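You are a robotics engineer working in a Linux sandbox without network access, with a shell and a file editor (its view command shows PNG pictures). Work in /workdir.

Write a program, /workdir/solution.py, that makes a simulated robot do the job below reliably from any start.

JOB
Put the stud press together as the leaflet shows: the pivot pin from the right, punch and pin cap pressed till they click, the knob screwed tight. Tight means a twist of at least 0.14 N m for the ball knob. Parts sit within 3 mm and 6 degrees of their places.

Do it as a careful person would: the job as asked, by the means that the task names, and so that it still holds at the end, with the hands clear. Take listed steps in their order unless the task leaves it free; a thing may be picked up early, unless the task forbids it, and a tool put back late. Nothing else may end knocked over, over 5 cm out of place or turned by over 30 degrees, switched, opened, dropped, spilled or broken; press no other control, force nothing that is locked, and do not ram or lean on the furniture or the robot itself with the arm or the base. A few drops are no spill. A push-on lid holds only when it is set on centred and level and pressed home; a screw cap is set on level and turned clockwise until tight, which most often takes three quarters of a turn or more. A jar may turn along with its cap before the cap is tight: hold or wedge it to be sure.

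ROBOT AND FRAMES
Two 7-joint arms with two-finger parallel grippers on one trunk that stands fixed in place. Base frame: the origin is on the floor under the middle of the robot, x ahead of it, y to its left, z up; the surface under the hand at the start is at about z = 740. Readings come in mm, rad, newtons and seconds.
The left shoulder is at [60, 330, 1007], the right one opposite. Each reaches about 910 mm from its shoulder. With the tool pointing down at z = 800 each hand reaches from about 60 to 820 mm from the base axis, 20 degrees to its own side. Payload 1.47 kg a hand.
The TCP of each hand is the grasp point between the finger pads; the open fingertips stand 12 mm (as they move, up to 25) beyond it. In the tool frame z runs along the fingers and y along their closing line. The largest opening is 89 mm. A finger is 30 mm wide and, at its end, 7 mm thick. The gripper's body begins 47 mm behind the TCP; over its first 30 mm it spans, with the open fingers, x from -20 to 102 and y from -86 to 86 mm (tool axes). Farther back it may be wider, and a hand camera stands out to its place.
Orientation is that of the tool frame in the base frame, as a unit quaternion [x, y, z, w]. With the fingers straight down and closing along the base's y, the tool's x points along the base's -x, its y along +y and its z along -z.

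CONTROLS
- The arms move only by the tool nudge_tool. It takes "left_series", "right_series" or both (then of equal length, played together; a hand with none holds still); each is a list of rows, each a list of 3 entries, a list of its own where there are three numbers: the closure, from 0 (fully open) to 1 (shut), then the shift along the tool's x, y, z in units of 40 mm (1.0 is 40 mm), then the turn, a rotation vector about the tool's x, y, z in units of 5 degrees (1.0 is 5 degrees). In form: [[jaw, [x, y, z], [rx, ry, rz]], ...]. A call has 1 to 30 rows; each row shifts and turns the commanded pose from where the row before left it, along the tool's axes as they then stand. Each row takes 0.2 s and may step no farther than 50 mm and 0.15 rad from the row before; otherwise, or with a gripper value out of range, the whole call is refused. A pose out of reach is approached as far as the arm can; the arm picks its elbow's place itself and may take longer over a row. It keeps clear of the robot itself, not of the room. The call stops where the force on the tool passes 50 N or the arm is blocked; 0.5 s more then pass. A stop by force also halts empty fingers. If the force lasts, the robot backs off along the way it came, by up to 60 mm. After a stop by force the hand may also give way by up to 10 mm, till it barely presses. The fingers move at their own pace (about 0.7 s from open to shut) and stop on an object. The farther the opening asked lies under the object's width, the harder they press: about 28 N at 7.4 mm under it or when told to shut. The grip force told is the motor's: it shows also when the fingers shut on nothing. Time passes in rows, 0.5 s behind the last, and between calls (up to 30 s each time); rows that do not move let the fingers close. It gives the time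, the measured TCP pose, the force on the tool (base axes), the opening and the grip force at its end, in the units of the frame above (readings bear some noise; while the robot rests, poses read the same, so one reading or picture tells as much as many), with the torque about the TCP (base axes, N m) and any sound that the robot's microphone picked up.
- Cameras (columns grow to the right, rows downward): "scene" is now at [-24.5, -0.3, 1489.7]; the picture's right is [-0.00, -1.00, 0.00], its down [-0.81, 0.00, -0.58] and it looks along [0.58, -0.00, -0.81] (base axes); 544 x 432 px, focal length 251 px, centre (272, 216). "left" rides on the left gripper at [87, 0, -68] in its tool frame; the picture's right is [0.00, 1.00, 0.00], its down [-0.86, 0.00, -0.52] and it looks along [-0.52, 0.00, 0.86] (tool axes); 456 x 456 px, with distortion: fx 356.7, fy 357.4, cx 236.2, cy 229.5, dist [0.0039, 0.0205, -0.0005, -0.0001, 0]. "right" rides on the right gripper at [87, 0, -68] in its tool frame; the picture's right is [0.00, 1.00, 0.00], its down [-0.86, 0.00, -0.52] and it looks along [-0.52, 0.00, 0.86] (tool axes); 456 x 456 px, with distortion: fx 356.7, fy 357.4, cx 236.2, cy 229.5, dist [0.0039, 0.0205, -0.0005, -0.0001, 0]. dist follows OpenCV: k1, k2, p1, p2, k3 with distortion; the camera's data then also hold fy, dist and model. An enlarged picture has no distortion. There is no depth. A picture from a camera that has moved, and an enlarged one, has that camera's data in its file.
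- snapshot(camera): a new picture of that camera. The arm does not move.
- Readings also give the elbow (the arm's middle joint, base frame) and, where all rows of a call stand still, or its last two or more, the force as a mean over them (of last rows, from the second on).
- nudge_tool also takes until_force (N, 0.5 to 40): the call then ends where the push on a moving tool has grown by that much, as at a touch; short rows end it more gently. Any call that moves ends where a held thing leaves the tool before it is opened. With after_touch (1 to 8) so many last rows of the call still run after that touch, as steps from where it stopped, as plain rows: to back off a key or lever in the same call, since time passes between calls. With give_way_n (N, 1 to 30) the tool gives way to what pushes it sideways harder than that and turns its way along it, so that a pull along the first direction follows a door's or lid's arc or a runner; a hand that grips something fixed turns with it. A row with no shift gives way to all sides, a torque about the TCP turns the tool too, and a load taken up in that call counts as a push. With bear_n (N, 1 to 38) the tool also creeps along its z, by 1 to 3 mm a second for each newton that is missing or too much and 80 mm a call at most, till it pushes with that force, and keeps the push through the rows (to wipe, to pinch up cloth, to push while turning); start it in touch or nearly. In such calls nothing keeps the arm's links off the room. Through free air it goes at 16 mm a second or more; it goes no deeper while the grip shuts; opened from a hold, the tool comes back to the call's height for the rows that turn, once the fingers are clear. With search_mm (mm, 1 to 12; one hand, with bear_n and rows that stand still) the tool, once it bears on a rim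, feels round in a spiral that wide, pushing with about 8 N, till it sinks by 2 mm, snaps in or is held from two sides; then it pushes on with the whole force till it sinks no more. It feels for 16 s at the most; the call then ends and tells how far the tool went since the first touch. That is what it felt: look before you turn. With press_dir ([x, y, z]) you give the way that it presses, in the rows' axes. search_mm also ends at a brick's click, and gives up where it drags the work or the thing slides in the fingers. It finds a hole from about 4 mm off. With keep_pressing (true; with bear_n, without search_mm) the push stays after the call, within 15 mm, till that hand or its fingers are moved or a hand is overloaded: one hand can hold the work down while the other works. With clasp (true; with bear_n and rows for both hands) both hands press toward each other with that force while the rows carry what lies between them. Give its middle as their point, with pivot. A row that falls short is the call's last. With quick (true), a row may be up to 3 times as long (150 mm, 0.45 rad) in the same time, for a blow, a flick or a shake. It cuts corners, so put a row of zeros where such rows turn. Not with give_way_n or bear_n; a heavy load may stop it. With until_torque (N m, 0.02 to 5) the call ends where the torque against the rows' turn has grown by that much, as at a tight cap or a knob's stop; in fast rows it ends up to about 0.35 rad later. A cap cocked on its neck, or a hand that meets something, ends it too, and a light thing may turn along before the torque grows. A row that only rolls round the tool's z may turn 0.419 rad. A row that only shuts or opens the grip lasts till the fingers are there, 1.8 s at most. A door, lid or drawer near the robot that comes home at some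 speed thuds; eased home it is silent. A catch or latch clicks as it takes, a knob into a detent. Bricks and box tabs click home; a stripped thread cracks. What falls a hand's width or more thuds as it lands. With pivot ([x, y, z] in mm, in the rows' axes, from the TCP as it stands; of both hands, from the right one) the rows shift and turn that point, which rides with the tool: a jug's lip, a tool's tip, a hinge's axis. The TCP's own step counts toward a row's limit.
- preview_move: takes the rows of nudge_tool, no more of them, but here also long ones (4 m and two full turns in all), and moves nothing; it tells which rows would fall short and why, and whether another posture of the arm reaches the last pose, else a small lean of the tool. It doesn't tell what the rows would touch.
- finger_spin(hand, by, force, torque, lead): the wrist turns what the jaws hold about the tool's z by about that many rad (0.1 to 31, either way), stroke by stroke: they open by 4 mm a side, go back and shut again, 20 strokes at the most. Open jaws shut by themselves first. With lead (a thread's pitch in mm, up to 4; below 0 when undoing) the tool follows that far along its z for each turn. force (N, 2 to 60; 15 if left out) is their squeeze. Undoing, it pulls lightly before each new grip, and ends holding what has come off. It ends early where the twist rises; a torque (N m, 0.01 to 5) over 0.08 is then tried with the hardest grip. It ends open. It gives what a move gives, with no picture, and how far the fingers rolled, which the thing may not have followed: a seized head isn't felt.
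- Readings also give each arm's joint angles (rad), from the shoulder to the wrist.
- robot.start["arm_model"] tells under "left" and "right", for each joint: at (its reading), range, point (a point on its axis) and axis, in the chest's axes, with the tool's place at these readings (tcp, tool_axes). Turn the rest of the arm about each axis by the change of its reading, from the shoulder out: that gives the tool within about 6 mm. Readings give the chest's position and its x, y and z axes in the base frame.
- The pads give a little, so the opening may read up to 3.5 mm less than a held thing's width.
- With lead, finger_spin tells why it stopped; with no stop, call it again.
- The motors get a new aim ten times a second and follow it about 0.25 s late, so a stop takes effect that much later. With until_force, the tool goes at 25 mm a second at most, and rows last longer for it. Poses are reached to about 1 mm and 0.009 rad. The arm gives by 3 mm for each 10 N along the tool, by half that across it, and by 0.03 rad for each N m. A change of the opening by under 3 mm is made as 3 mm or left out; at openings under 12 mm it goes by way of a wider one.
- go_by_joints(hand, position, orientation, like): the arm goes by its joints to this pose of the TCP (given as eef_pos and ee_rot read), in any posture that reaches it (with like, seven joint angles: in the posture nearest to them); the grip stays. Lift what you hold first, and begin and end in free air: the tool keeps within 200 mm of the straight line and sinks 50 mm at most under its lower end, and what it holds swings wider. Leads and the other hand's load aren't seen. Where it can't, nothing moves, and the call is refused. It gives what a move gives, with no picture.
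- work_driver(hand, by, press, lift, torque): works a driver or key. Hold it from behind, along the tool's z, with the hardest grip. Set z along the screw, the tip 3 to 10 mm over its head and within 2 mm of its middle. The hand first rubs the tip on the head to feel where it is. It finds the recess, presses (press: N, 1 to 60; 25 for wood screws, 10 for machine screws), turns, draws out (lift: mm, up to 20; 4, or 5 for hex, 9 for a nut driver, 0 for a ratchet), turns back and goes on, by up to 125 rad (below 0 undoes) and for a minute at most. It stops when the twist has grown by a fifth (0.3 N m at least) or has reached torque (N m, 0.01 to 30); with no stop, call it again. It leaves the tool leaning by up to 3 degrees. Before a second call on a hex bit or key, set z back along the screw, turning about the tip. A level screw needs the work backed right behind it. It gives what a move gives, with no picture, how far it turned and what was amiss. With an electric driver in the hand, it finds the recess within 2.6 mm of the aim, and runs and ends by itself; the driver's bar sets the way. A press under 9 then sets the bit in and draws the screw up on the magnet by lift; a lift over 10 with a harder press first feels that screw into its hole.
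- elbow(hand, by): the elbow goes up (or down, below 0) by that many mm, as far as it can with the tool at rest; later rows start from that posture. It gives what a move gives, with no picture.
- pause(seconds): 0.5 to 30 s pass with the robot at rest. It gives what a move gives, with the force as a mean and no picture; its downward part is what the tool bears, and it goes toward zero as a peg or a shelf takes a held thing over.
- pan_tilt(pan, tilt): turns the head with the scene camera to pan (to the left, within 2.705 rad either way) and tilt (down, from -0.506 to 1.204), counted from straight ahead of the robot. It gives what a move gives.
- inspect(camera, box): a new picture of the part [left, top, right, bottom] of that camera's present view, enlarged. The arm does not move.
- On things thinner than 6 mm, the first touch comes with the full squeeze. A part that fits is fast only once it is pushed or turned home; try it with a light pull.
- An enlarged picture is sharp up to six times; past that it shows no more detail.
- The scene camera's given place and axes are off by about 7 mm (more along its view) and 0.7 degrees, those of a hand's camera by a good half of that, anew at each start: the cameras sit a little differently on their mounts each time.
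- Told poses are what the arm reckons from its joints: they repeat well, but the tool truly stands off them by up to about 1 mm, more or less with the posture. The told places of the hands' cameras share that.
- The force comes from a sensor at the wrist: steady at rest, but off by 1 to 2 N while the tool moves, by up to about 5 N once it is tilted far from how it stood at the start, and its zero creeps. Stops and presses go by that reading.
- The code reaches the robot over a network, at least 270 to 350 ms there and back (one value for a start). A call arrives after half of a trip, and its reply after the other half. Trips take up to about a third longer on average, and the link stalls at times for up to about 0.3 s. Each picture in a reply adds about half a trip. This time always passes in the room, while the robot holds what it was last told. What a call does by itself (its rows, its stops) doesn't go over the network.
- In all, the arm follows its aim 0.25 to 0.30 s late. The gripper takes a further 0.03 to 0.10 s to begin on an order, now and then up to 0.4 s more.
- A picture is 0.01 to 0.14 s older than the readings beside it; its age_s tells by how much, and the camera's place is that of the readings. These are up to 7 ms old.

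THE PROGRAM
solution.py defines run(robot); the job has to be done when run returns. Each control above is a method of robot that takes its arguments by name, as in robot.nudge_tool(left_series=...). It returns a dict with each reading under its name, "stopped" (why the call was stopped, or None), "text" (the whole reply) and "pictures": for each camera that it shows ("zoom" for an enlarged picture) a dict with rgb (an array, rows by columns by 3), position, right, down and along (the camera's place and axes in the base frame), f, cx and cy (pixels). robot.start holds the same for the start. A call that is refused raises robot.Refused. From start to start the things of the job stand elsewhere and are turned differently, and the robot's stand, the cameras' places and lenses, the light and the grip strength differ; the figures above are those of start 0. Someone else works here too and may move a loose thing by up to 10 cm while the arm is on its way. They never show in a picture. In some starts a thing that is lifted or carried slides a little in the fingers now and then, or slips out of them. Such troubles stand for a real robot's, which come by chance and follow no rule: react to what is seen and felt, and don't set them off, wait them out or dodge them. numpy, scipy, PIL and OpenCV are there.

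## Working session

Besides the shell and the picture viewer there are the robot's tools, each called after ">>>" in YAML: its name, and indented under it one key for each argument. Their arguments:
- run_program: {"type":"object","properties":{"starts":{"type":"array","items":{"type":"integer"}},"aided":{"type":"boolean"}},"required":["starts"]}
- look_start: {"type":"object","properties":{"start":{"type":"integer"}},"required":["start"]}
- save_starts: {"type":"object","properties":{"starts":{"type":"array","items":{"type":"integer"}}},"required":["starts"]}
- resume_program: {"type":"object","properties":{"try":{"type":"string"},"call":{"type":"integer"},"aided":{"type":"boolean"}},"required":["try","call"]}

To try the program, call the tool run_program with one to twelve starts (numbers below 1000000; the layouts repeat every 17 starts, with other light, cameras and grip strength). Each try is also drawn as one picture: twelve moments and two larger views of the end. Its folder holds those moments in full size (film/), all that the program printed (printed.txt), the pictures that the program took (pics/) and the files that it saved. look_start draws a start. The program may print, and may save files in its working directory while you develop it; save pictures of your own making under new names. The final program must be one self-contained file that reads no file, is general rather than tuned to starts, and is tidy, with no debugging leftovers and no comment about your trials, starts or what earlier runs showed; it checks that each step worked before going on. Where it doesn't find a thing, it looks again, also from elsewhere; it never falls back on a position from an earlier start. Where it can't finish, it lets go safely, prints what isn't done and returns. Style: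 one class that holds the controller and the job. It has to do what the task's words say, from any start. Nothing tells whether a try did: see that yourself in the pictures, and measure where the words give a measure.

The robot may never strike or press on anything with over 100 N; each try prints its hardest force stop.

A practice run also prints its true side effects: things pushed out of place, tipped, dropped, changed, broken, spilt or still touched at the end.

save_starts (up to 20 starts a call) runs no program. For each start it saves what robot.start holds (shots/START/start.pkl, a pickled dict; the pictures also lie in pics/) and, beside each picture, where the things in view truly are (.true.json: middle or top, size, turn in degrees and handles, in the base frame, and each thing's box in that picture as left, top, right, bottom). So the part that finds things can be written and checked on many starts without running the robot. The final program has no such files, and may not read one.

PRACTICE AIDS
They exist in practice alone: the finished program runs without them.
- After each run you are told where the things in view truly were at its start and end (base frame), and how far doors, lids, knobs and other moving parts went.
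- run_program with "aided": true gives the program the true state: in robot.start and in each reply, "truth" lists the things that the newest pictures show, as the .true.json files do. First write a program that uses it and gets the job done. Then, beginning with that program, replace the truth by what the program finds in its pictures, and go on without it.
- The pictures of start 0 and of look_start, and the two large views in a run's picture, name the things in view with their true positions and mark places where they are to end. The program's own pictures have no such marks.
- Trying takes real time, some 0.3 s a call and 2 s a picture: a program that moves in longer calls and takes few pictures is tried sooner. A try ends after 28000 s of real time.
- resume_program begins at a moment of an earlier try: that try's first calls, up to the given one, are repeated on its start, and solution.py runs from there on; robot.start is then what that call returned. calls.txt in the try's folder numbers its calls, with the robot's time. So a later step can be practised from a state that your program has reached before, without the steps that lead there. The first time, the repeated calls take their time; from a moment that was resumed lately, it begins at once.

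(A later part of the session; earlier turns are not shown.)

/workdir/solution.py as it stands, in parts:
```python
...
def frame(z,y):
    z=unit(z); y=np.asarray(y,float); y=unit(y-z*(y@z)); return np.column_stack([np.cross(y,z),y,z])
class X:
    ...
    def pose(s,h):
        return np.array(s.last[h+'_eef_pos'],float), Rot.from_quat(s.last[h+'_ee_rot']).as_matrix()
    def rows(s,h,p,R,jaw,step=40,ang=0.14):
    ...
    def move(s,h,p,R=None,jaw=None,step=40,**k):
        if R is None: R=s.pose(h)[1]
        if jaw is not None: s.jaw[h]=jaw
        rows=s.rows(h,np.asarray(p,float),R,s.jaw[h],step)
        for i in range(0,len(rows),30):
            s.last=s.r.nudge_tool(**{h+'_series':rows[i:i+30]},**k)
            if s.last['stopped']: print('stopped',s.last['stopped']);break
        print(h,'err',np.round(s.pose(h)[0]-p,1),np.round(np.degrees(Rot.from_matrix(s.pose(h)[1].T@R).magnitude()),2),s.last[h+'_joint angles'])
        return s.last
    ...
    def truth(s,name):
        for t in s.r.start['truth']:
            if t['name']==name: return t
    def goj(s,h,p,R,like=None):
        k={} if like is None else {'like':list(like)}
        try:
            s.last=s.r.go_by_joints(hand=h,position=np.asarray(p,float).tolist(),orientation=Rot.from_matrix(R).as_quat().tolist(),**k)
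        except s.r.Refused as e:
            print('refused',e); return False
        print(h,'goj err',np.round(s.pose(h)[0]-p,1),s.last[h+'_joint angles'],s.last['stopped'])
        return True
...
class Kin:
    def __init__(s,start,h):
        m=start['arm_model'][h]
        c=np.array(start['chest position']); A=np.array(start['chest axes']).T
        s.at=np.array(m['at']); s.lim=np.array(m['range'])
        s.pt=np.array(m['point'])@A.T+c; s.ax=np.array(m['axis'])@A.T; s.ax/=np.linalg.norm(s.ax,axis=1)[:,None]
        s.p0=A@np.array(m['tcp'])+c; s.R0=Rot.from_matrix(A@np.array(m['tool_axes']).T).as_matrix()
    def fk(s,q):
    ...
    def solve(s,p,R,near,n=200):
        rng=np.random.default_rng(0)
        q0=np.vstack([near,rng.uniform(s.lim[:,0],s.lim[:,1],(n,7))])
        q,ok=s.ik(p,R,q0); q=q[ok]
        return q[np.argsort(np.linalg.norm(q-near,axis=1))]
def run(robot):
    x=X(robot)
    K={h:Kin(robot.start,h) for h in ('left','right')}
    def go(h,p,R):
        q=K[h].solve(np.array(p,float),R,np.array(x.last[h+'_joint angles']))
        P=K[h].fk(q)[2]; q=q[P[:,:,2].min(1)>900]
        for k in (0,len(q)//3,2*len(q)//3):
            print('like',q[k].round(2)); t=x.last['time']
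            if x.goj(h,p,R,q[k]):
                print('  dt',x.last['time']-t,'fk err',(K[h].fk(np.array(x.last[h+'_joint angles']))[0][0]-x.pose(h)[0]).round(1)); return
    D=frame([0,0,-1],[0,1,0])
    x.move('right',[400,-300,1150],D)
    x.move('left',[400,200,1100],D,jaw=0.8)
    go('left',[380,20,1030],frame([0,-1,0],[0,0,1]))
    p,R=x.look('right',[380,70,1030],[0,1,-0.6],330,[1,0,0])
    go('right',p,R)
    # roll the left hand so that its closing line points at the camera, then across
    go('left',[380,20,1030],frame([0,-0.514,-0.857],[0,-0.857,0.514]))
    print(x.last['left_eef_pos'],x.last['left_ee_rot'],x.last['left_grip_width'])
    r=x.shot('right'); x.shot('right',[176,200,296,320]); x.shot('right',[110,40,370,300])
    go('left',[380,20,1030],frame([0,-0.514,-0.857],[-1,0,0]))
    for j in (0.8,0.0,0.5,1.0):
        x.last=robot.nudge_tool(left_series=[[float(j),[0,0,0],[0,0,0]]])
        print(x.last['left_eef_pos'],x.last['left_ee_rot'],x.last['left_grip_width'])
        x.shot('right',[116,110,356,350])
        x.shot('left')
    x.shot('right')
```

```bash
cd /workdir
cat > src/a_geom.py <<'E'
"""Assembles the stud press from its leaflet with two arms.

Lengths are in mm.  Everything is planned in the station frame: its origin lies on the board's
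top under the ram's axis, x points from the lever's knob to the fork, y to the left, z up.
A part's own z axis is the way in which it is pushed home.
"""
import itertools

import cv2
import numpy as np
from numpy.linalg import inv, norm
from scipy.spatial.transform import Rotation


# ---------------------------------------------------------------- geometry

def pose(at=(0, 0, 0), turn=(0, 0, 0)):
    """A 4x4 pose from a position and a rotation vector in degrees."""
    out = np.eye(4)
    out[:3, :3] = Rotation.from_rotvec(np.radians(turn)).as_matrix()
    out[:3, 3] = at
    return out


def carry(frame, points):
    """Points moved by one pose, or by each pose of a stack."""
    return points @ np.swapaxes(frame[..., :3, :3], -1, -2) + (
        frame[:3, 3] if frame.ndim == 2 else frame[:, None, :3, 3])


def unit(vector):
    return np.asarray(vector, float) / np.maximum(norm(vector, axis=-1, keepdims=True), 1e-9)


def angle(a, b):
    """The angle between two directions, in degrees."""
    return np.degrees(np.arccos(np.clip(unit(a) @ unit(b), -1, 1)))


def box(x, y, z, frame=np.eye(4)):
    ends = np.array([x, y, z], float)
    return 'box', frame @ pose(ends.mean(1)), abs(ends[:, 1] - ends[:, 0]) / 2


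def lathe(profile, frame=np.eye(4)):
    """A body of revolution about z; its profile lists (z, radius) with z rising on the outside."""
    return 'lathe', frame, np.array(profile, float)


def solids(shapes, frame=np.eye(4)):
    """Shapes as boxes and cylinders: (kind, pose, half sizes)."""
    out = []
    for kind, at, data in shapes:
        if kind == 'box':
            out.append((kind, frame @ at, data))
            continue
        for (z0, r0), (z1, r1) in zip(data, data[1:]):
            if z1 > z0 and min(r0, r1) > 0:
                middle = frame @ at
                middle[:3, 3] += middle[:3, 2] * (z0 + z1) / 2
                out.append(('cylinder', middle, np.array([min(r0, r1)] * 2 + [(z1 - z0) / 2])))
    return out


def distance(points, things, far=80.0):
    """The signed distance of each point from the nearest solid, up to far."""
    flat = points.reshape(-1, 3).astype(np.float32)
    out = np.full(len(flat), far, np.float32)
    low, high = flat.min(0) - far, flat.max(0) + far
    for kind, at, half in things:
        reach = abs(at[:3, :3]) @ half
        if (at[:3, 3] + reach < low).any() or (at[:3, 3] - reach > high).any():
            continue
        at = at.astype(np.float32)
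        x, y, z = abs(at[:3, :3].T @ flat.T - (at[:3, 3] @ at[:3, :3])[:, None])
        if kind == 'ball':
            np.minimum(out, np.sqrt(x * x + y * y + z * z) - float(half[0]), out=out)
            continue
        if kind == 'cylinder':
            x = np.sqrt(x * x + y * y)
            y = np.full_like(x, -far)
        x, y, z = x - float(half[0]), y - float(half[1]), z - float(half[2])
        outside = np.sqrt(np.maximum(x, 0) ** 2 + np.maximum(y, 0) ** 2 + np.maximum(z, 0) ** 2)
        np.minimum(out, outside + np.minimum(np.maximum(np.maximum(x, y), z), 0), out=out)
    return out.reshape(points.shape[:-1])


def skin(things, step):
    """Points on the surfaces of solids, about step apart."""
    out = []
    for kind, at, half in things:
        axes = [np.linspace(-h, h, int(2 * h / step) + 2) for h in half]
        if kind == 'box':
            grid = np.stack(np.meshgrid(*axes), -1).reshape(-1, 3)
            grid = grid[np.isclose(abs(grid), half).any(1)]
        else:
            round_ = np.linspace(0, 2 * np.pi, max(8, int(6.3 * half[0] / step)), endpoint=False)
            grid = np.array([[half[0] * np.cos(a), half[0] * np.sin(a), z] for a in round_ for z in axes[2]])
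        out.append(carry(at, grid))
    return np.vstack(out)


def hidden(points, eye, things):
    """Which points a solid hides from the eye."""
    out = np.zeros(len(points), bool)
    for kind, at, half in things:
        start = (points - at[:3, 3]) @ at[:3, :3]
        ray = (eye - at[:3, 3]) @ at[:3, :3] - start + 1e-7
        size = half - np.minimum(0.3, half / 2)
        near, far = np.sort([(-size - start) / ray, (size - start) / ray], axis=0)
        if kind != 'box':
            n = 2 if kind == 'cylinder' else 3
            a, b = (ray[:, :n] ** 2).sum(1), (start[:, :n] * ray[:, :n]).sum(1)
            root = np.sqrt(np.maximum(b * b - a * ((start[:, :n] ** 2).sum(1) - size[0] ** 2), 0))
            near[:, :n], far[:, :n] = ((-b - root) / a)[:, None], ((-b + root) / a)[:, None]
        out |= np.maximum(near.max(1), 0) < np.minimum(far.min(1), 1)
    return out


def outline(shapes, eye, step):
    """Points and tangents of the edges and silhouettes that the shapes show to the eye."""
    points, tangents = [np.zeros((0, 3))], [np.zeros((0, 3))]

    def line(at, a, b):
        count = int(norm(b - a) / step + 0.7)
        share = (np.arange(count)[:, None] + 0.5) / max(count, 1)
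        points.append(carry(at, a + share * (b - a)))
        tangents.append(np.tile(at[:3, :3] @ unit(b - a), (count, 1)))

    for kind, at, data in shapes:
        local = (eye - at[:3, 3]) @ at[:3, :3]
        if kind == 'box':
            for axis, one, two in itertools.product(range(3), (-1, 1), (-1, 1)):
                sign = np.roll([0, one, two], axis)
                if (sign * local > data).any():
                    along = np.eye(3)[axis] * data
                    line(at, sign * data - along, sign * data + along)
            continue
        slopes = unit(np.diff(data, axis=0))
        for i, (z, r) in enumerate(data):
            faces = slopes[max(i - 1, 0):i + 1]
            turn = np.linspace(0, 2 * np.pi, int(6.3 * r / step), endpoint=False)
            out = np.c_[np.cos(turn), np.sin(turn), 0 * turn]
            rim = out * r + [0, 0, z]
            front = [((out * dz - [0, 0, dr]) * (local - rim)).sum(1) > 0 for dz, dr in faces]
            smooth = len(faces) == 2 and faces[0] @ faces[1] > 0.9
            seen = front[0] ^ front[-1] if smooth else front[0] | front[-1]
            points.append(carry(at, rim[seen]))
            tangents.append(np.c_[-out[:, 1], out[:, 0], 0 * turn][seen] @ at[:3, :3].T)
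        for (z0, r0), (z1, r1) in zip(data, data[1:]):
            if z1 - z0 > 2:
                cosine = (r0 + (r1 - r0) / (z1 - z0) * (local[2] - z0)) / max(norm(local[:2]), 1e-6)
                for side in (-1, 1) if abs(cosine) < 1 else ():
                    turn = np.arctan2(local[1], local[0]) + side * np.arccos(cosine)
                    out = np.array([np.cos(turn), np.sin(turn), 0])
                    line(at, out * r0 + [0, 0, z0], out * r1 + [0, 0, z1])
    points, tangents = np.vstack(points), np.vstack(tangents)
    seen = ~hidden(points, eye, solids(shapes))
    return points[seen], tangents[seen]


def fingertip(width):
    """How far the fingertips stand beyond the TCP at this opening."""
    return np.sqrt(55 ** 2 - (width / 2 - 9) ** 2) - 30.3


def gripper(width):
    """The two pads, and the rest of the hand, in the tool frame."""
    tip, half = fingertip(width), width / 2
    pads, rest = [], [
        box((-21, 25), (-52, 52), (-85, -46)), box((-38, 38), (-52, 52), (-165, -85)),
        box((-54, -28), (-21, 21), (-118, -80)), box((70, 109), (-13, 13), (-100, -60)),
        box((38, 88), (-6, 6), (-128, -85))]
    knuckle = 51 + 0.39 * width
    for s in (-1, 1):
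        pads.append(box((-15.5, 15.5), (s * half, s * (half + 6.5)), (tip - 39, tip)))
        rest += [box((-8, 8), (s * (half + 6.5), s * (half + 13)), (tip - 39, tip - 7)),
                 box((-14, 14), (s * half, s * (half + 19)), (-48, tip - 39)),
                 box((-7, 7), (s * (half + 19), s * knuckle), (-50 - 0.35 * width, tip - 54))]
    return pads, rest


def grasp(tilt, x, z, along=0.0):
    """A part's pose in the tool frame: the point along its axis lies at x, z between the pads."""
    return pose((x, 0, z), (0, tilt, 0)) @ pose((0, 0, -along))


# ---------------------------------------------------------------- the press and its parts

UP, DOWN = np.array([0.0, 0.0, 1.0]), (180, 0, 0)
TABLE, PLINTH, HOLDER = -9.0, 22.0, 42.0
PIVOT, LEVER_ARM, CHEEK = np.array([38.0, 0.0, 204.6]), 165.0, 14.5
CAMERA = pose((87, 0, -68), (0, -31.16, 0)) @ pose(turn=(0, 0, 90))

FRAME = [
    lathe([(36, 18), (52.3, 18), (52.3, 7.1)]),
    lathe([(121.4, 0), (121.4, 18), (158.4, 18), (158.4, 11.2)]),
    box((22.2, 56), (6.6, CHEEK), (156, 217)), box((22.2, 56), (-CHEEK, -6.6), (156, 217)),
    lathe([(CHEEK, 4.3), (CHEEK, 0)], pose(PIVOT, (90, 0, 0))),
    lathe([(CHEEK, 4.3), (CHEEK, 0)], pose(PIVOT, (-90, 0, 0)))]
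BOARD = [box((-45, 115), (-211, -179), (0, HOLDER)), box((-135, 145), (-245, 245), (TABLE, 0))]
CASTING = [
    box((-105, 125), (-55, 55), (0, PLINTH)), box((-28, 110), (-37, 37), (PLINTH, 36)),
    box((14, 62), (-14, 14), (123, 156)), box((55, 88), (-14, 14), (100, 146)),
    box((62, 103), (-14, 14), (36, 112)), box((52, 62), (-14, 14), (36, 46)),
    box((29.7, 56), (-6.6, 6.6), (156, 194.2)), box((48.7, 56), (-6.6, 6.6), (194.2, 210))]
RING = [lathe([(0, 18), (4, 18)], pose((70, 115, 0)))]
BENCH = [box((-260, 700), (-1500, 1500), (-100, TABLE))]
NEIGHBOURS = [
    box((-185, 285), (-522, -268), (TABLE, 32)), box((-170, 270), (-505, -290), (TABLE, 62)),
    box((-90, 125), (282, 478), (TABLE, 36)), box((20, 200), (-800, -560), (TABLE, 90)),
    box((230, 700), (-1200, -520), (TABLE, 280))]

SHAPES = {
    'die': [lathe([(-12.3, 0), (-12.3, 11), (-11.3, 12), (0, 12), (0, 5), (11, 5), (12, 4), (12, 0)])],
    'spring': [lathe([(-26, 11), (-26, 13), (0, 13), (0, 11)])],
    'ram': [lathe([(-10, 0), (-10, 13), (-9, 14), (0, 14), (0, 9.5), (84.5, 9.5), (86, 8), (86, 4.4)])],
    'punch': [lathe([(-14, 0), (-10.8, 8.8), (0, 8.8), (0, 3.5), (10, 3.5), (11, 2.5), (11, 0)])],
    'lever': [box((-6, LEVER_ARM - 10), (-6, 6), (-10, 10)),
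              lathe([(-22, 0), (-22, 3), (-21, 4), (-10, 4), (-10, 11), (-9, 12), (10, 12), (10, 0)],
                    pose((LEVER_ARM, 0, 0)))],
    'pin': [lathe([(-13.3, 0), (-13.3, 9), (-12.3, 10), (0, 10), (0, 4), (30, 4), (30, 3), (40, 3), (40, 0)])],
    'cap': [lathe([(-15, 0), (-15, 7), (-13, 9), (0, 9), (0, 3.5)])],
    'knob': [lathe([(-22 - 17 * np.cos(a), 17 * np.sin(a)) for a in np.radians(range(0, 141, 20))]
                   + [(0, 11), (0, 4)])]}
SOCKETS = {'die': pose((-20, -195, HOLDER), DOWN), 'punch': pose((35, -195, HOLDER), DOWN),
           'pin': pose((90, -195, HOLDER), DOWN)}
GOALS = {
    'die': pose((0, 0, 52.3), DOWN), 'spring': pose((0, 0, 158.4), DOWN), 'ram': pose((0, 0, 184.4), DOWN),
    'punch': pose((0, 0, 98.4)), 'lever': pose(PIVOT, (0, 180, 0)),
    'pin': pose(PIVOT - [0, CHEEK, 0], (-90, 0, 0)), 'cap': pose(PIVOT + [0, CHEEK, 0], (90, 0, 0)),
    'knob': pose(PIVOT + [-LEVER_ARM, 0, 10], DOWN)}
E
cat > src/b_arm.py <<'E'


class Setback(Exception):
    """A step didn't work out."""


class StudPress:
    """The controller of the two arms and the assembly job."""

    def __init__(self, robot):
        self.robot = robot
        self.read = dict(robot.start)
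        self.hands = ('left', 'right')
        self.rng = np.random.default_rng(1)
        self.jaw = dict.fromkeys(self.hands, 0.0)
        self.station = {}   # the station's pose as each arm or camera reckons it
        self.mount = {camera: np.eye(4) for camera in self.hands + ('scene',)}
        self.parts = {}     # the poses of the parts that no hand holds
        self.held = {}      # hand: (part, its pose in the tool frame)
        self.leaflet = []
        self.done = []

    # ------------------------------------------------------------ readings

    def call(self, control, **arguments):
        reply = getattr(self.robot, control)(**arguments)
        self.read.update(reply)
        return reply

    def other(self, hand):
        return 'left' if hand == 'right' else 'right'

    def joints(self, hand):
        return np.array(self.read[hand + '_joint angles'], float)

    def width(self, hand):
        return float(self.read[hand + '_grip_width'])

    def force(self, hand):
        return np.array(self.read[hand + '_ft_force']) @ self.station[hand][:3, :3]

    def tool(self, hand):
        told = np.eye(4)
        told[:3, :3] = Rotation.from_quat(self.read[hand + '_ee_rot']).as_matrix()
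        told[:3, 3] = self.read[hand + '_eef_pos']
        return inv(self.station[hand]) @ told

    # ------------------------------------------------------------ kinematics

    def forward(self, hand, postures):
        """The tool's pose, and a point and the axis of each joint, for each posture."""
        model = self.robot.start['arm_model'][hand]
        chest = np.eye(4)
        chest[:3, :3], chest[:3, 3] = np.transpose(self.robot.start['chest axes']), self.robot.start['chest position']
        link = np.tile(inv(self.station[hand]) @ chest, (len(postures), 1, 1))
        points, axes = [], []
        for turn, point, axis in zip((postures - model['at']).T, np.array(model['point']), unit(model['axis'])):
            points.append(link[:, :3, :3] @ point + link[:, :3, 3])
            axes.append(link[:, :3, :3] @ axis)
            cross, turn = np.cross(np.eye(3), axis), turn[:, None, None]
            joint = np.tile(np.eye(4), (len(postures), 1, 1))
            joint[:, :3, :3] += np.sin(turn) * cross + (1 - np.cos(turn)) * (cross @ cross)
            joint[:, :3, 3] = point - joint[:, :3, :3] @ point
            link = link @ joint
        tool = np.eye(4)
        tool[:3, :3], tool[:3, 3] = np.transpose(model['tool_axes']), model['tcp']
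        return link @ tool, np.stack(points, 1), np.stack(axes, 1)

    def limits(self, hand):
        """Joint ranges that leave room for short straight moves and keep the arm off itself."""
        low, high = np.transpose(self.robot.start['arm_model'][hand]['range'])
        return low + [0.3, 0.3, 0.3, 0.4, 0.3, 0.35, 0.3], high - [0.3, 0.3, 0.3, 0.3, 0.3, 0.55, 0.3]

    def inverse(self, hand, targets, postures, rounds=30):
        """Postures near the given ones for these tool poses, and how freely each moves (0: missed)."""
        low, high = self.limits(hand)
        for _ in range(rounds):
            tools, points, axes = self.forward(hand, postures)
            turn = Rotation.from_matrix(targets[..., :3, :3] @ tools[:, :3, :3].transpose(0, 2, 1)).as_rotvec()
            error = np.c_[(targets[..., :3, 3] - tools[:, :3, 3]) / 300, turn]
            jacobian = np.concatenate([np.cross(axes, tools[:, None, :3, 3] - points) / 300, axes], 2)
            square = jacobian.transpose(0, 2, 1) @ jacobian
            step = (jacobian @ np.linalg.solve(square + 1e-3 * np.eye(6), error[..., None]))[..., 0]
            step *= np.minimum(1, 0.6 / np.maximum(abs(step).max(1, keepdims=True), 1e-9))
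            postures = np.clip(postures + step, low, high)
        return postures, np.sqrt(abs(np.linalg.eigvalsh(square)[:, 0])) * (norm(error, axis=1) < 4e-3)

    # ------------------------------------------------------------ clearances

    def links(self, hand, postures):
        """Balls that cover the arm from the shoulder to the flange, and the tool's pose."""
        tools, points, axes = self.forward(hand, postures)
        shoulder, upper, elbow, wrist, flange = (points[:, i] for i in (1, 2, 3, 5, 6))
        forearm = axes[:, 4] * ((wrist - elbow) * axes[:, 4]).sum(1, keepdims=True)
        back = tools[:, :3, 2]
        balls = [shoulder + (upper - shoulder) * s for s in (0.4, 0.7, 1)] + [elbow]
        balls += [wrist - forearm * s for s in (0.9, 0.75, 0.6, 0.45, 0.3, 0.15, 0)]
        balls += [wrist + axes[:, 5] * 30, wrist - axes[:, 5] * 30, flange - back * 90, flange - back * 45]
        return np.stack(balls, 1), np.array([70.0] * 4 + [55] * 7 + [50, 50, 52, 46]), tools

    def body(self, hand):
        """An arm with its hand and its load, as solids."""
        balls, radii, _ = self.links(hand, self.joints(hand)[None])
        out = [('ball', pose(at), np.full(3, radius)) for at, radius in zip(balls[0], radii)]
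        out += solids(sum(gripper(self.width(hand)), []), self.tool(hand))
        if hand in self.held:
            name, grip = self.held[hand]
            out += solids(SHAPES[name], self.tool(hand) @ grip)
        return out

    def fixtures(self, without=()):
        """The press, the board and the parts on them, as solids."""
        out = solids(FRAME + BOARD + CASTING + RING)
        for name, at in self.parts.items():
            if name not in without:
                out += solids(SHAPES[name], at)
        return out

    def room(self, hand, without=(), alone=False):
        """All that this hand has to keep off."""
        trunk = [lathe([(700, 70), (1070, 70)], pose((60, y, 0))) for y in (-330, 330)]
        trunk += [lathe([(700, 50), (1550, 50)], pose((-40, 0, 0))), box((-200, 150), (-450, 450), (600, 760))]
        out = self.fixtures(without) + solids(BENCH + NEIGHBOURS + self.leaflet) + solids(trunk, inv(self.station[hand]))
        return out if alone else out + self.body(self.other(hand))

    def hand_gap(self, tools, width, things, step=9):
        """The hand's clearance at each tool pose; all but the pads count as 3 mm bigger."""
        pads, rest = gripper(width)
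        pads, rest = skin(solids(pads), step * 0.7), np.vstack([skin(solids(rest[:5]), step * 2.2),
                                                               skin(solids(rest[5:]), step * 1.3)])
        return np.minimum(distance(carry(tools, pads), things, 40).min(1),
                          distance(carry(tools, rest), things, 43).min(1) - 3)

    def arm_gap(self, hand, postures, things):
        balls, radii, _ = self.links(hand, postures)
        return (distance(balls, things, 130) - radii).min(1)

    def travel_gap(self, hand, postures, things):
        """The least clearance of the arm, the hand and its load in each posture."""
        tools = self.forward(hand, postures)[0]
        gap = np.minimum(self.arm_gap(hand, postures, things), self.hand_gap(tools, self.width(hand), things, 15))
        if hand in self.held:
            name, grip = self.held[hand]
            gap = np.minimum(gap, distance(carry(tools, skin(solids(SHAPES[name], grip), 10)), things, 40).min(1))
        return gap

    # ------------------------------------------------------------ planning

    def postures(self, hand, paths, things, seeds=20):
        """For each path of tool poses the best posture at its start and a cost (inf: none will do)."""
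        paths = np.array(paths)
        now = self.joints(hand)
        low, high = self.limits(hand)
        starts = np.array([0.6, -0.1, -0.3, 1.9, 0, 1.2, 0]) + self.rng.uniform(-1, 1, (seeds, 7)) * [
            1.4, 0.8, 1.3, 0.4, 2.4, 0.8, 2.6]
        starts[0] = now
        which = np.repeat(np.arange(len(paths)), seeds)
        found, cost, first = np.tile(starts, (len(paths), 1)), np.zeros(len(which)), None
        for k in range(paths.shape[1]):
            before = found
            found, ease = self.inverse(hand, paths[which, k], before, 10 if k else 30)
            gap = self.arm_gap(hand, found, things)
            spare = np.minimum(found - low, high - found)
            cost += (np.maximum(0.35 - spare, 0).sum(1) * 3 + np.maximum(0.22 - ease, 0) * 12
                     + np.maximum(40 - gap, 0) / 30) / paths.shape[1]
            if k == 0:
                first = found
                cost += norm(found - now, axis=1) * 0.12 + np.maximum(abs(found[:, 2]) - 1.4, 0)
            good = (ease > 0.07) & (gap > 8) & ((abs(found - before).max(1) < 0.8) | (k == 0))
            found, cost, first, which = found[good], cost[good], first[good], which[good]
            if not len(which):
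                break
        best = [(np.inf, None)] * len(paths)
        for i in np.argsort(-cost):
            best[which[i]] = cost[i], first[i]
        return best

    def route(self, hand, goal):
        """Postures that lead to the goal posture through free air, joined by straight joint moves."""
        things, start = self.room(hand), self.joints(hand)
        ends = np.array([start, goal])
        end_gaps, end_tools = self.travel_gap(hand, ends, things), self.forward(hand, ends)[0]

        def free(a, b):
            way = np.linspace(a, b, int(norm(b - a) / 0.06) + 3)
            off = norm(way[:, None] - ends, axis=2)
            need = np.minimum(25, (end_gaps - 1.5 + 25 * off).min(1))
            return all((self.travel_gap(hand, way[k::3], things) > need[k::3]).all() for k in (1, 2, 0))

        if free(start, goal):
            return [goal]
        trees = [[[start]], [[goal]]]
        for tree, tool in zip(trees, end_tools):
            for shift in (UP * 70, UP * 160, UP * 260, -tool[:3, 2] * 90, UP * 120 - tool[:3, 2] * 120):
                raised = self.inverse(hand, pose(shift) @ tool, tree[0][0][None], 12)[0][0]
                if free(tree[0][0], raised):
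                    tree.append([tree[0][0], raised])
        for a, b in sorted(itertools.product(*trees), key=lambda ab: sum(
                norm(np.diff(ab[0] + ab[1][::-1], axis=0), axis=1))):
            if free(a[-1], b[-1]):
                return a[1:] + b[::-1]
        vias = start + (goal - start) * self.rng.uniform(0, 1, (240, 1)) + self.rng.normal(0, 0.55, (240, 7))
        vias = np.clip(vias, *self.limits(hand))
        vias = vias[self.travel_gap(hand, vias, things) > 35]
        for via in sorted(vias, key=lambda q: norm(q - ends, axis=1).sum())[:70]:
            links = []
            for tree in trees:
                links.append(next((branch for branch in tree[::-1] if free(branch[-1], via)), None))
                if links[-1] is None:
                    break
            else:
                return links[0][1:] + [via] + links[1][::-1]
        raise Setback(f'no free way for the {hand} arm')

    # ------------------------------------------------------------ moving

    def swing(self, hand, posture, target=None, splits=3):
        """One straight joint move; a long or refused one is halved."""
        start = self.joints(hand)
        if abs(posture - start).max() < 1.5:
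            told = self.station[hand] @ (self.forward(hand, posture[None])[0][0] if target is None else target)
            try:
                reply = self.call('go_by_joints', hand=hand, position=told[:3, 3].tolist(), like=posture.tolist(),
                                  orientation=Rotation.from_matrix(told[:3, :3]).as_quat().tolist())
            except self.robot.Refused:
                splits -= 1
                if splits <= 0:
                    raise Setback(f'the {hand} arm refuses its way')
            else:
                if reply['stopped']:
                    raise Setback(f"the {hand} arm was stopped: {reply['stopped']}")
                return
        self.swing(hand, (start + posture) / 2, None, splits)
        self.swing(hand, posture, target, splits)

    def travel(self, hand, target, posture=None):
        """Takes the tool through free air to a pose."""
        if posture is None:
            posture = self.postures(hand, [[target]], self.room(hand), 60)[0][1]
            if posture is None:
                raise Setback(f'a pose is out of reach of the {hand} arm')
        way = self.route(hand, posture)
        for via in way[:-1]:
            self.swing(hand, via)
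        self.swing(hand, posture, target)

    def rows(self, hand, target, step):
        """The rows of a straight move of the tool to a pose."""
        move = inv(self.tool(hand)) @ target
        turn = Rotation.from_matrix(move[:3, :3]).as_rotvec(degrees=True)
        count = min(30, int(max(norm(move[:3, 3]) / step, norm(turn) / 5)) + 1)
        return [[self.jaw[hand], (move[:3, 3] @ pose(turn=turn * i / count)[:3, :3] / count / 40).tolist(),
                 (turn / count / 5).tolist()] for i in range(count)]

    def slide(self, hand, target, step=20, **options):
        """Moves the tool straight to a pose."""
        return self.call('nudge_tool', **{hand + '_series': self.rows(hand, target, step)}, **options)

    def stay(self, hand, count=1, **options):
        """Rows that don't move."""
        return self.call('nudge_tool', **{hand + '_series': [[self.jaw[hand], [0, 0, 0], [0, 0, 0]]] * count},
                         **options)

    def open_to(self, hand, width):
        self.jaw[hand] = float(np.clip(1 - width / 89, 0, 1))
        return self.stay(hand)

    def park(self, hand):
        """Takes a hand out of the other one's way."""
        side = 1 if hand == 'left' else -1
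        target = inv(self.station[hand]) @ pose((340, side * 420, 1120), (0, 180, 0))
        if norm(self.tool(hand)[:3, 3] - target[:3, 3]) > 20:
            self.travel(hand, target)
E
cat > dev/devbase.py <<'E'


import time as _time, pickle as _pickle
from PIL import Image as _Image
NAMES={'cup die':'die','return spring':'spring','press ram':'ram','stud punch':'punch','press lever':'lever','pivot pin':'pin','pin cap':'cap','ball knob':'knob'}
_log=open('log.txt','a')
def log(*a):
    print(*[np.round(x,2).tolist() if isinstance(x,(np.ndarray,float,np.floating)) else x for x in a],file=_log,flush=True)
class Dev(StudPress):
    def call(self,control,**k):
        self.n=getattr(self,'n',0)+1
        try: r=super().call(control,**k)
        except self.robot.Refused as e:
            log(f'#{self.n}',control,'REFUSED',e); raise
        h=k.get('hand') or ('left' if 'left_series' in k else 'right' if 'right_series' in k else None)
        if h and h in self.station:
            known=('time','left_','right_','chest','head pan','left joints','right joints')
            extra=[l for l in r['text'].split('\n') if not l.startswith(known)]
            log(f'#{self.n} t{r["time"]:.0f}',control[:5],h[0],self.tool(h)[:3,3].round(1),'w',self.width(h),'F',self.force(h).round(1),{a:np.round(b,2).tolist() for a,b in k.items() if a not in('hand','position','orientation','like','left_series','right_series')} or '',
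                ('dq',round(float(abs(self.joints(h)-k['like']).max()),2),self.joints(h).round(1).tolist()) if 'like' in k else '',' | '.join(extra))
        else: log(f'#{self.n}',control,k.get('camera',''))
        for t in r.get('truth',[]):
            self.truth=getattr(self,'truth',{}); self.truth[t['name']]=t
        return r
    def true_station(self):
        self.truth={t['name']:t for t in self.robot.start['truth']}
        c=self.truth['press frame']['centre']; return pose((c[0]-10,c[1],749))
    def true_pos(self,name):
        t=[t for n,t in self.truth.items() if NAMES.get(n)==name][0]
        return np.array(t['centre'])-self.S0[:3,3],t['yaw'],t['tilt']
E
cat > dev/e1.py <<'E'
def run(robot):
    s=Dev(robot); S=s.S0=s.true_station()
    s.station={'left':S,'right':S@pose((1.2,1.3,-1.3))}
    s.parts=dict(SOCKETS)
    s.parts['ram']=pose(s.true_pos('ram')[0]*[1,1,0]+[0,0,10])
    s.park('left')
    h='right'
    T=pose((-70,-40,60),(0,180,0)); s.travel(h,T)
    for i in range(3): s.stay(h)
    for i in range(6):
        s.call('nudge_tool',right_series=[[0,[0.5/40,0,0],[0,0,0]]])
    for d in (-3,5,-20,20):
        s.call('nudge_tool',right_series=[[0,[0,d/40,0],[0,0,0]]]); s.call('pause',seconds=0.5); log(s.tool(h)[:3,3])
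    s.open_to(h,0)
    s.slide(h,pose((-70,-30,52),(0,180,0)))
    s.slide(h,pose((-70,-30,40),(0,180,0)),step=1,until_force=5)
    s.stay(h,3)
    s.call('nudge_tool',right_series=[[1,[0,0,2/40],[0,0,0]]]); s.stay(h,3)
    s.call('nudge_tool',right_series=[[1,[0,0,2/40],[0,0,0]]]); s.stay(h,3)
    s.call('nudge_tool',right_series=[[1,[0,0,-10/40],[0,0,0]]]); s.stay(h,3)
    s.slide(h,pose((-70,-30,40),(0,180,0)),step=4,until_force=3); s.stay(h,3)
    s.call('nudge_tool',right_series=[[1,[0,0,-10/40],[0,0,0]]]); s.stay(h,3)
    r=s.stay(h,10,bear_n=20); log(r.keys()); s.stay(h,3)
    s.call('nudge_tool',right_series=[[1,[0,0,-10/40],[0,0,0]]]); s.stay(h,3)
    s.slide(h,pose((-70,-30,100),(0,180,0)))
    r=s.call('inspect',camera='right',box=[0,0,456,456]); z=r['pictures']['zoom']; log({k:v for k,v in z.items() if k!='rgb'},z['rgb'].shape,list(r.keys()))
    C=inv(s.station[h]@s.tool(h))@np.vstack([np.c_[z['right'],z['down'],z['along'],z['position']],[0,0,0,1]]); log(np.round(C,4).tolist(),np.round(CAMERA,4).tolist())
    for b in ([100,100,140,140],[100,100,300,150],[400,400,500,500],[-30,0,100,130]):
        try:
            r=s.call('inspect',camera='right',box=b); z=r['pictures']['zoom']; log(b,z['f'],z['cx'],z['cy'],z['rgb'].shape)
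        except robot.Refused: pass
    r=s.call('inspect',camera='scene',box=[200,150,400,300]); z=r['pictures']['zoom']; log(z['f'],z['cx'],z['cy'],z['rgb'].shape)
E
cat > dev/build.sh <<'E'
#!/bin/bash
# dev build: sources + dev helpers + given experiment
cd /workdir; cat src/[a-y]_*.py dev/devbase.py "$@" > solution.py; python3 -m py_compile solution.py
E
chmod +x dev/build.sh; dev/build.sh dev/e1.py
```

```text
(no output)
```

>>> run_program:
  starts: [10]
  aided: true

```text
start 10: the program crashed; ended at 0 s after 0 calls; force stops 0; side effects: none; picture: runs/010_start10/film.png
truly, at the start (base frame, mm): cup die middle [450.0, -185.0, 791.0], turned -90.0 degrees; return spring middle [502.0, 187.0, 762.0], turned 178.0 degrees; press ram middle [385.0, 115.0, 797.0], turned 103.0 degrees; press lever middle [476.0, -105.0, 765.0], turned -90.0 degrees; pivot pin middle [560.0, -185.0, 777.0], turned 90.0 degrees; stud punch middle [505.0, -185.0, 792.0], turned -90.0 degrees; pin cap middle [458.0, 190.0, 756.0], turned -12.0 degrees; ball knob middle [468.0, 122.0, 768.0], turned 131.0 degrees; press frame middle [480.0, 10.0, 857.0], turned -90.0 degrees; press board middle [475.0, 10.0, 765.0], turned -90.0 degrees; folded teal t-shirt middle [485.0, 386.0, 770.0], turned -89.0 degrees; yellow t-shirt middle [410.0, -377.0, 766.0], its own corners (two of the hem, then the upper outer ends) [[466.0, -332.0, 760.0], [463.0, -364.0, 745.0], [407.0, -349.0, 745.0], [464.0, -481.0, 745.0]], the middle of its top edge [376.0, -393.0, 748.0], 23% lying open; folded teal t-shirt middle [491.0, 391.0, 750.0], turned -91.0 degrees
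truly, at the end (base frame, mm): cup die middle [450.0, -185.0, 791.0], turned -90.0 degrees; return spring middle [502.0, 187.0, 762.0], turned 178.0 degrees; press ram middle [385.0, 115.0, 797.0], turned 103.0 degrees; press lever middle [476.0, -105.0, 765.0], turned -90.0 degrees; pivot pin middle [560.0, -185.0, 777.0], turned 90.0 degrees; stud punch middle [505.0, -185.0, 792.0], turned -90.0 degrees; pin cap middle [458.0, 190.0, 756.0], turned -12.0 degrees; ball knob middle [468.0, 122.0, 768.0], turned 131.0 degrees; press frame middle [480.0, 10.0, 857.0], turned -90.0 degrees; press board middle [475.0, 10.0, 765.0], turned -90.0 degrees; folded teal t-shirt middle [485.0, 386.0, 770.0], turned -89.0 degrees; yellow t-shirt middle [410.0, -377.0, 766.0], its own corners (two of the hem, then the upper outer ends) [[466.0, -332.0, 760.0], [463.0, -364.0, 745.0], [407.0, -349.0, 745.0], [464.0, -481.0, 745.0]], the middle of its top edge [376.0, -393.0, 748.0], 23% lying open; folded teal t-shirt middle [491.0, 391.0, 750.0], turned -91.0 degrees
Traceback (most recent call last):
  File "solution.py", line 541, in run
    s.park('left')
    ~~~~~~^^^^^^^^
  File "solution.py", line 505, in park
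    self.travel(hand, target)
    ~~~~~~~~~~~^^^^^^^^^^^^^^
  File "solution.py", line 473, in travel
    raise Setback(f'a pose is out of reach of the {hand} arm')
<run_path>.Setback: a pose is out of reach of the left arm
```

```bash
cd /workdir; cat $(ls -d runs/* | tail -1)/log.txt | cut -c1-600
```

```text
(no output)
```

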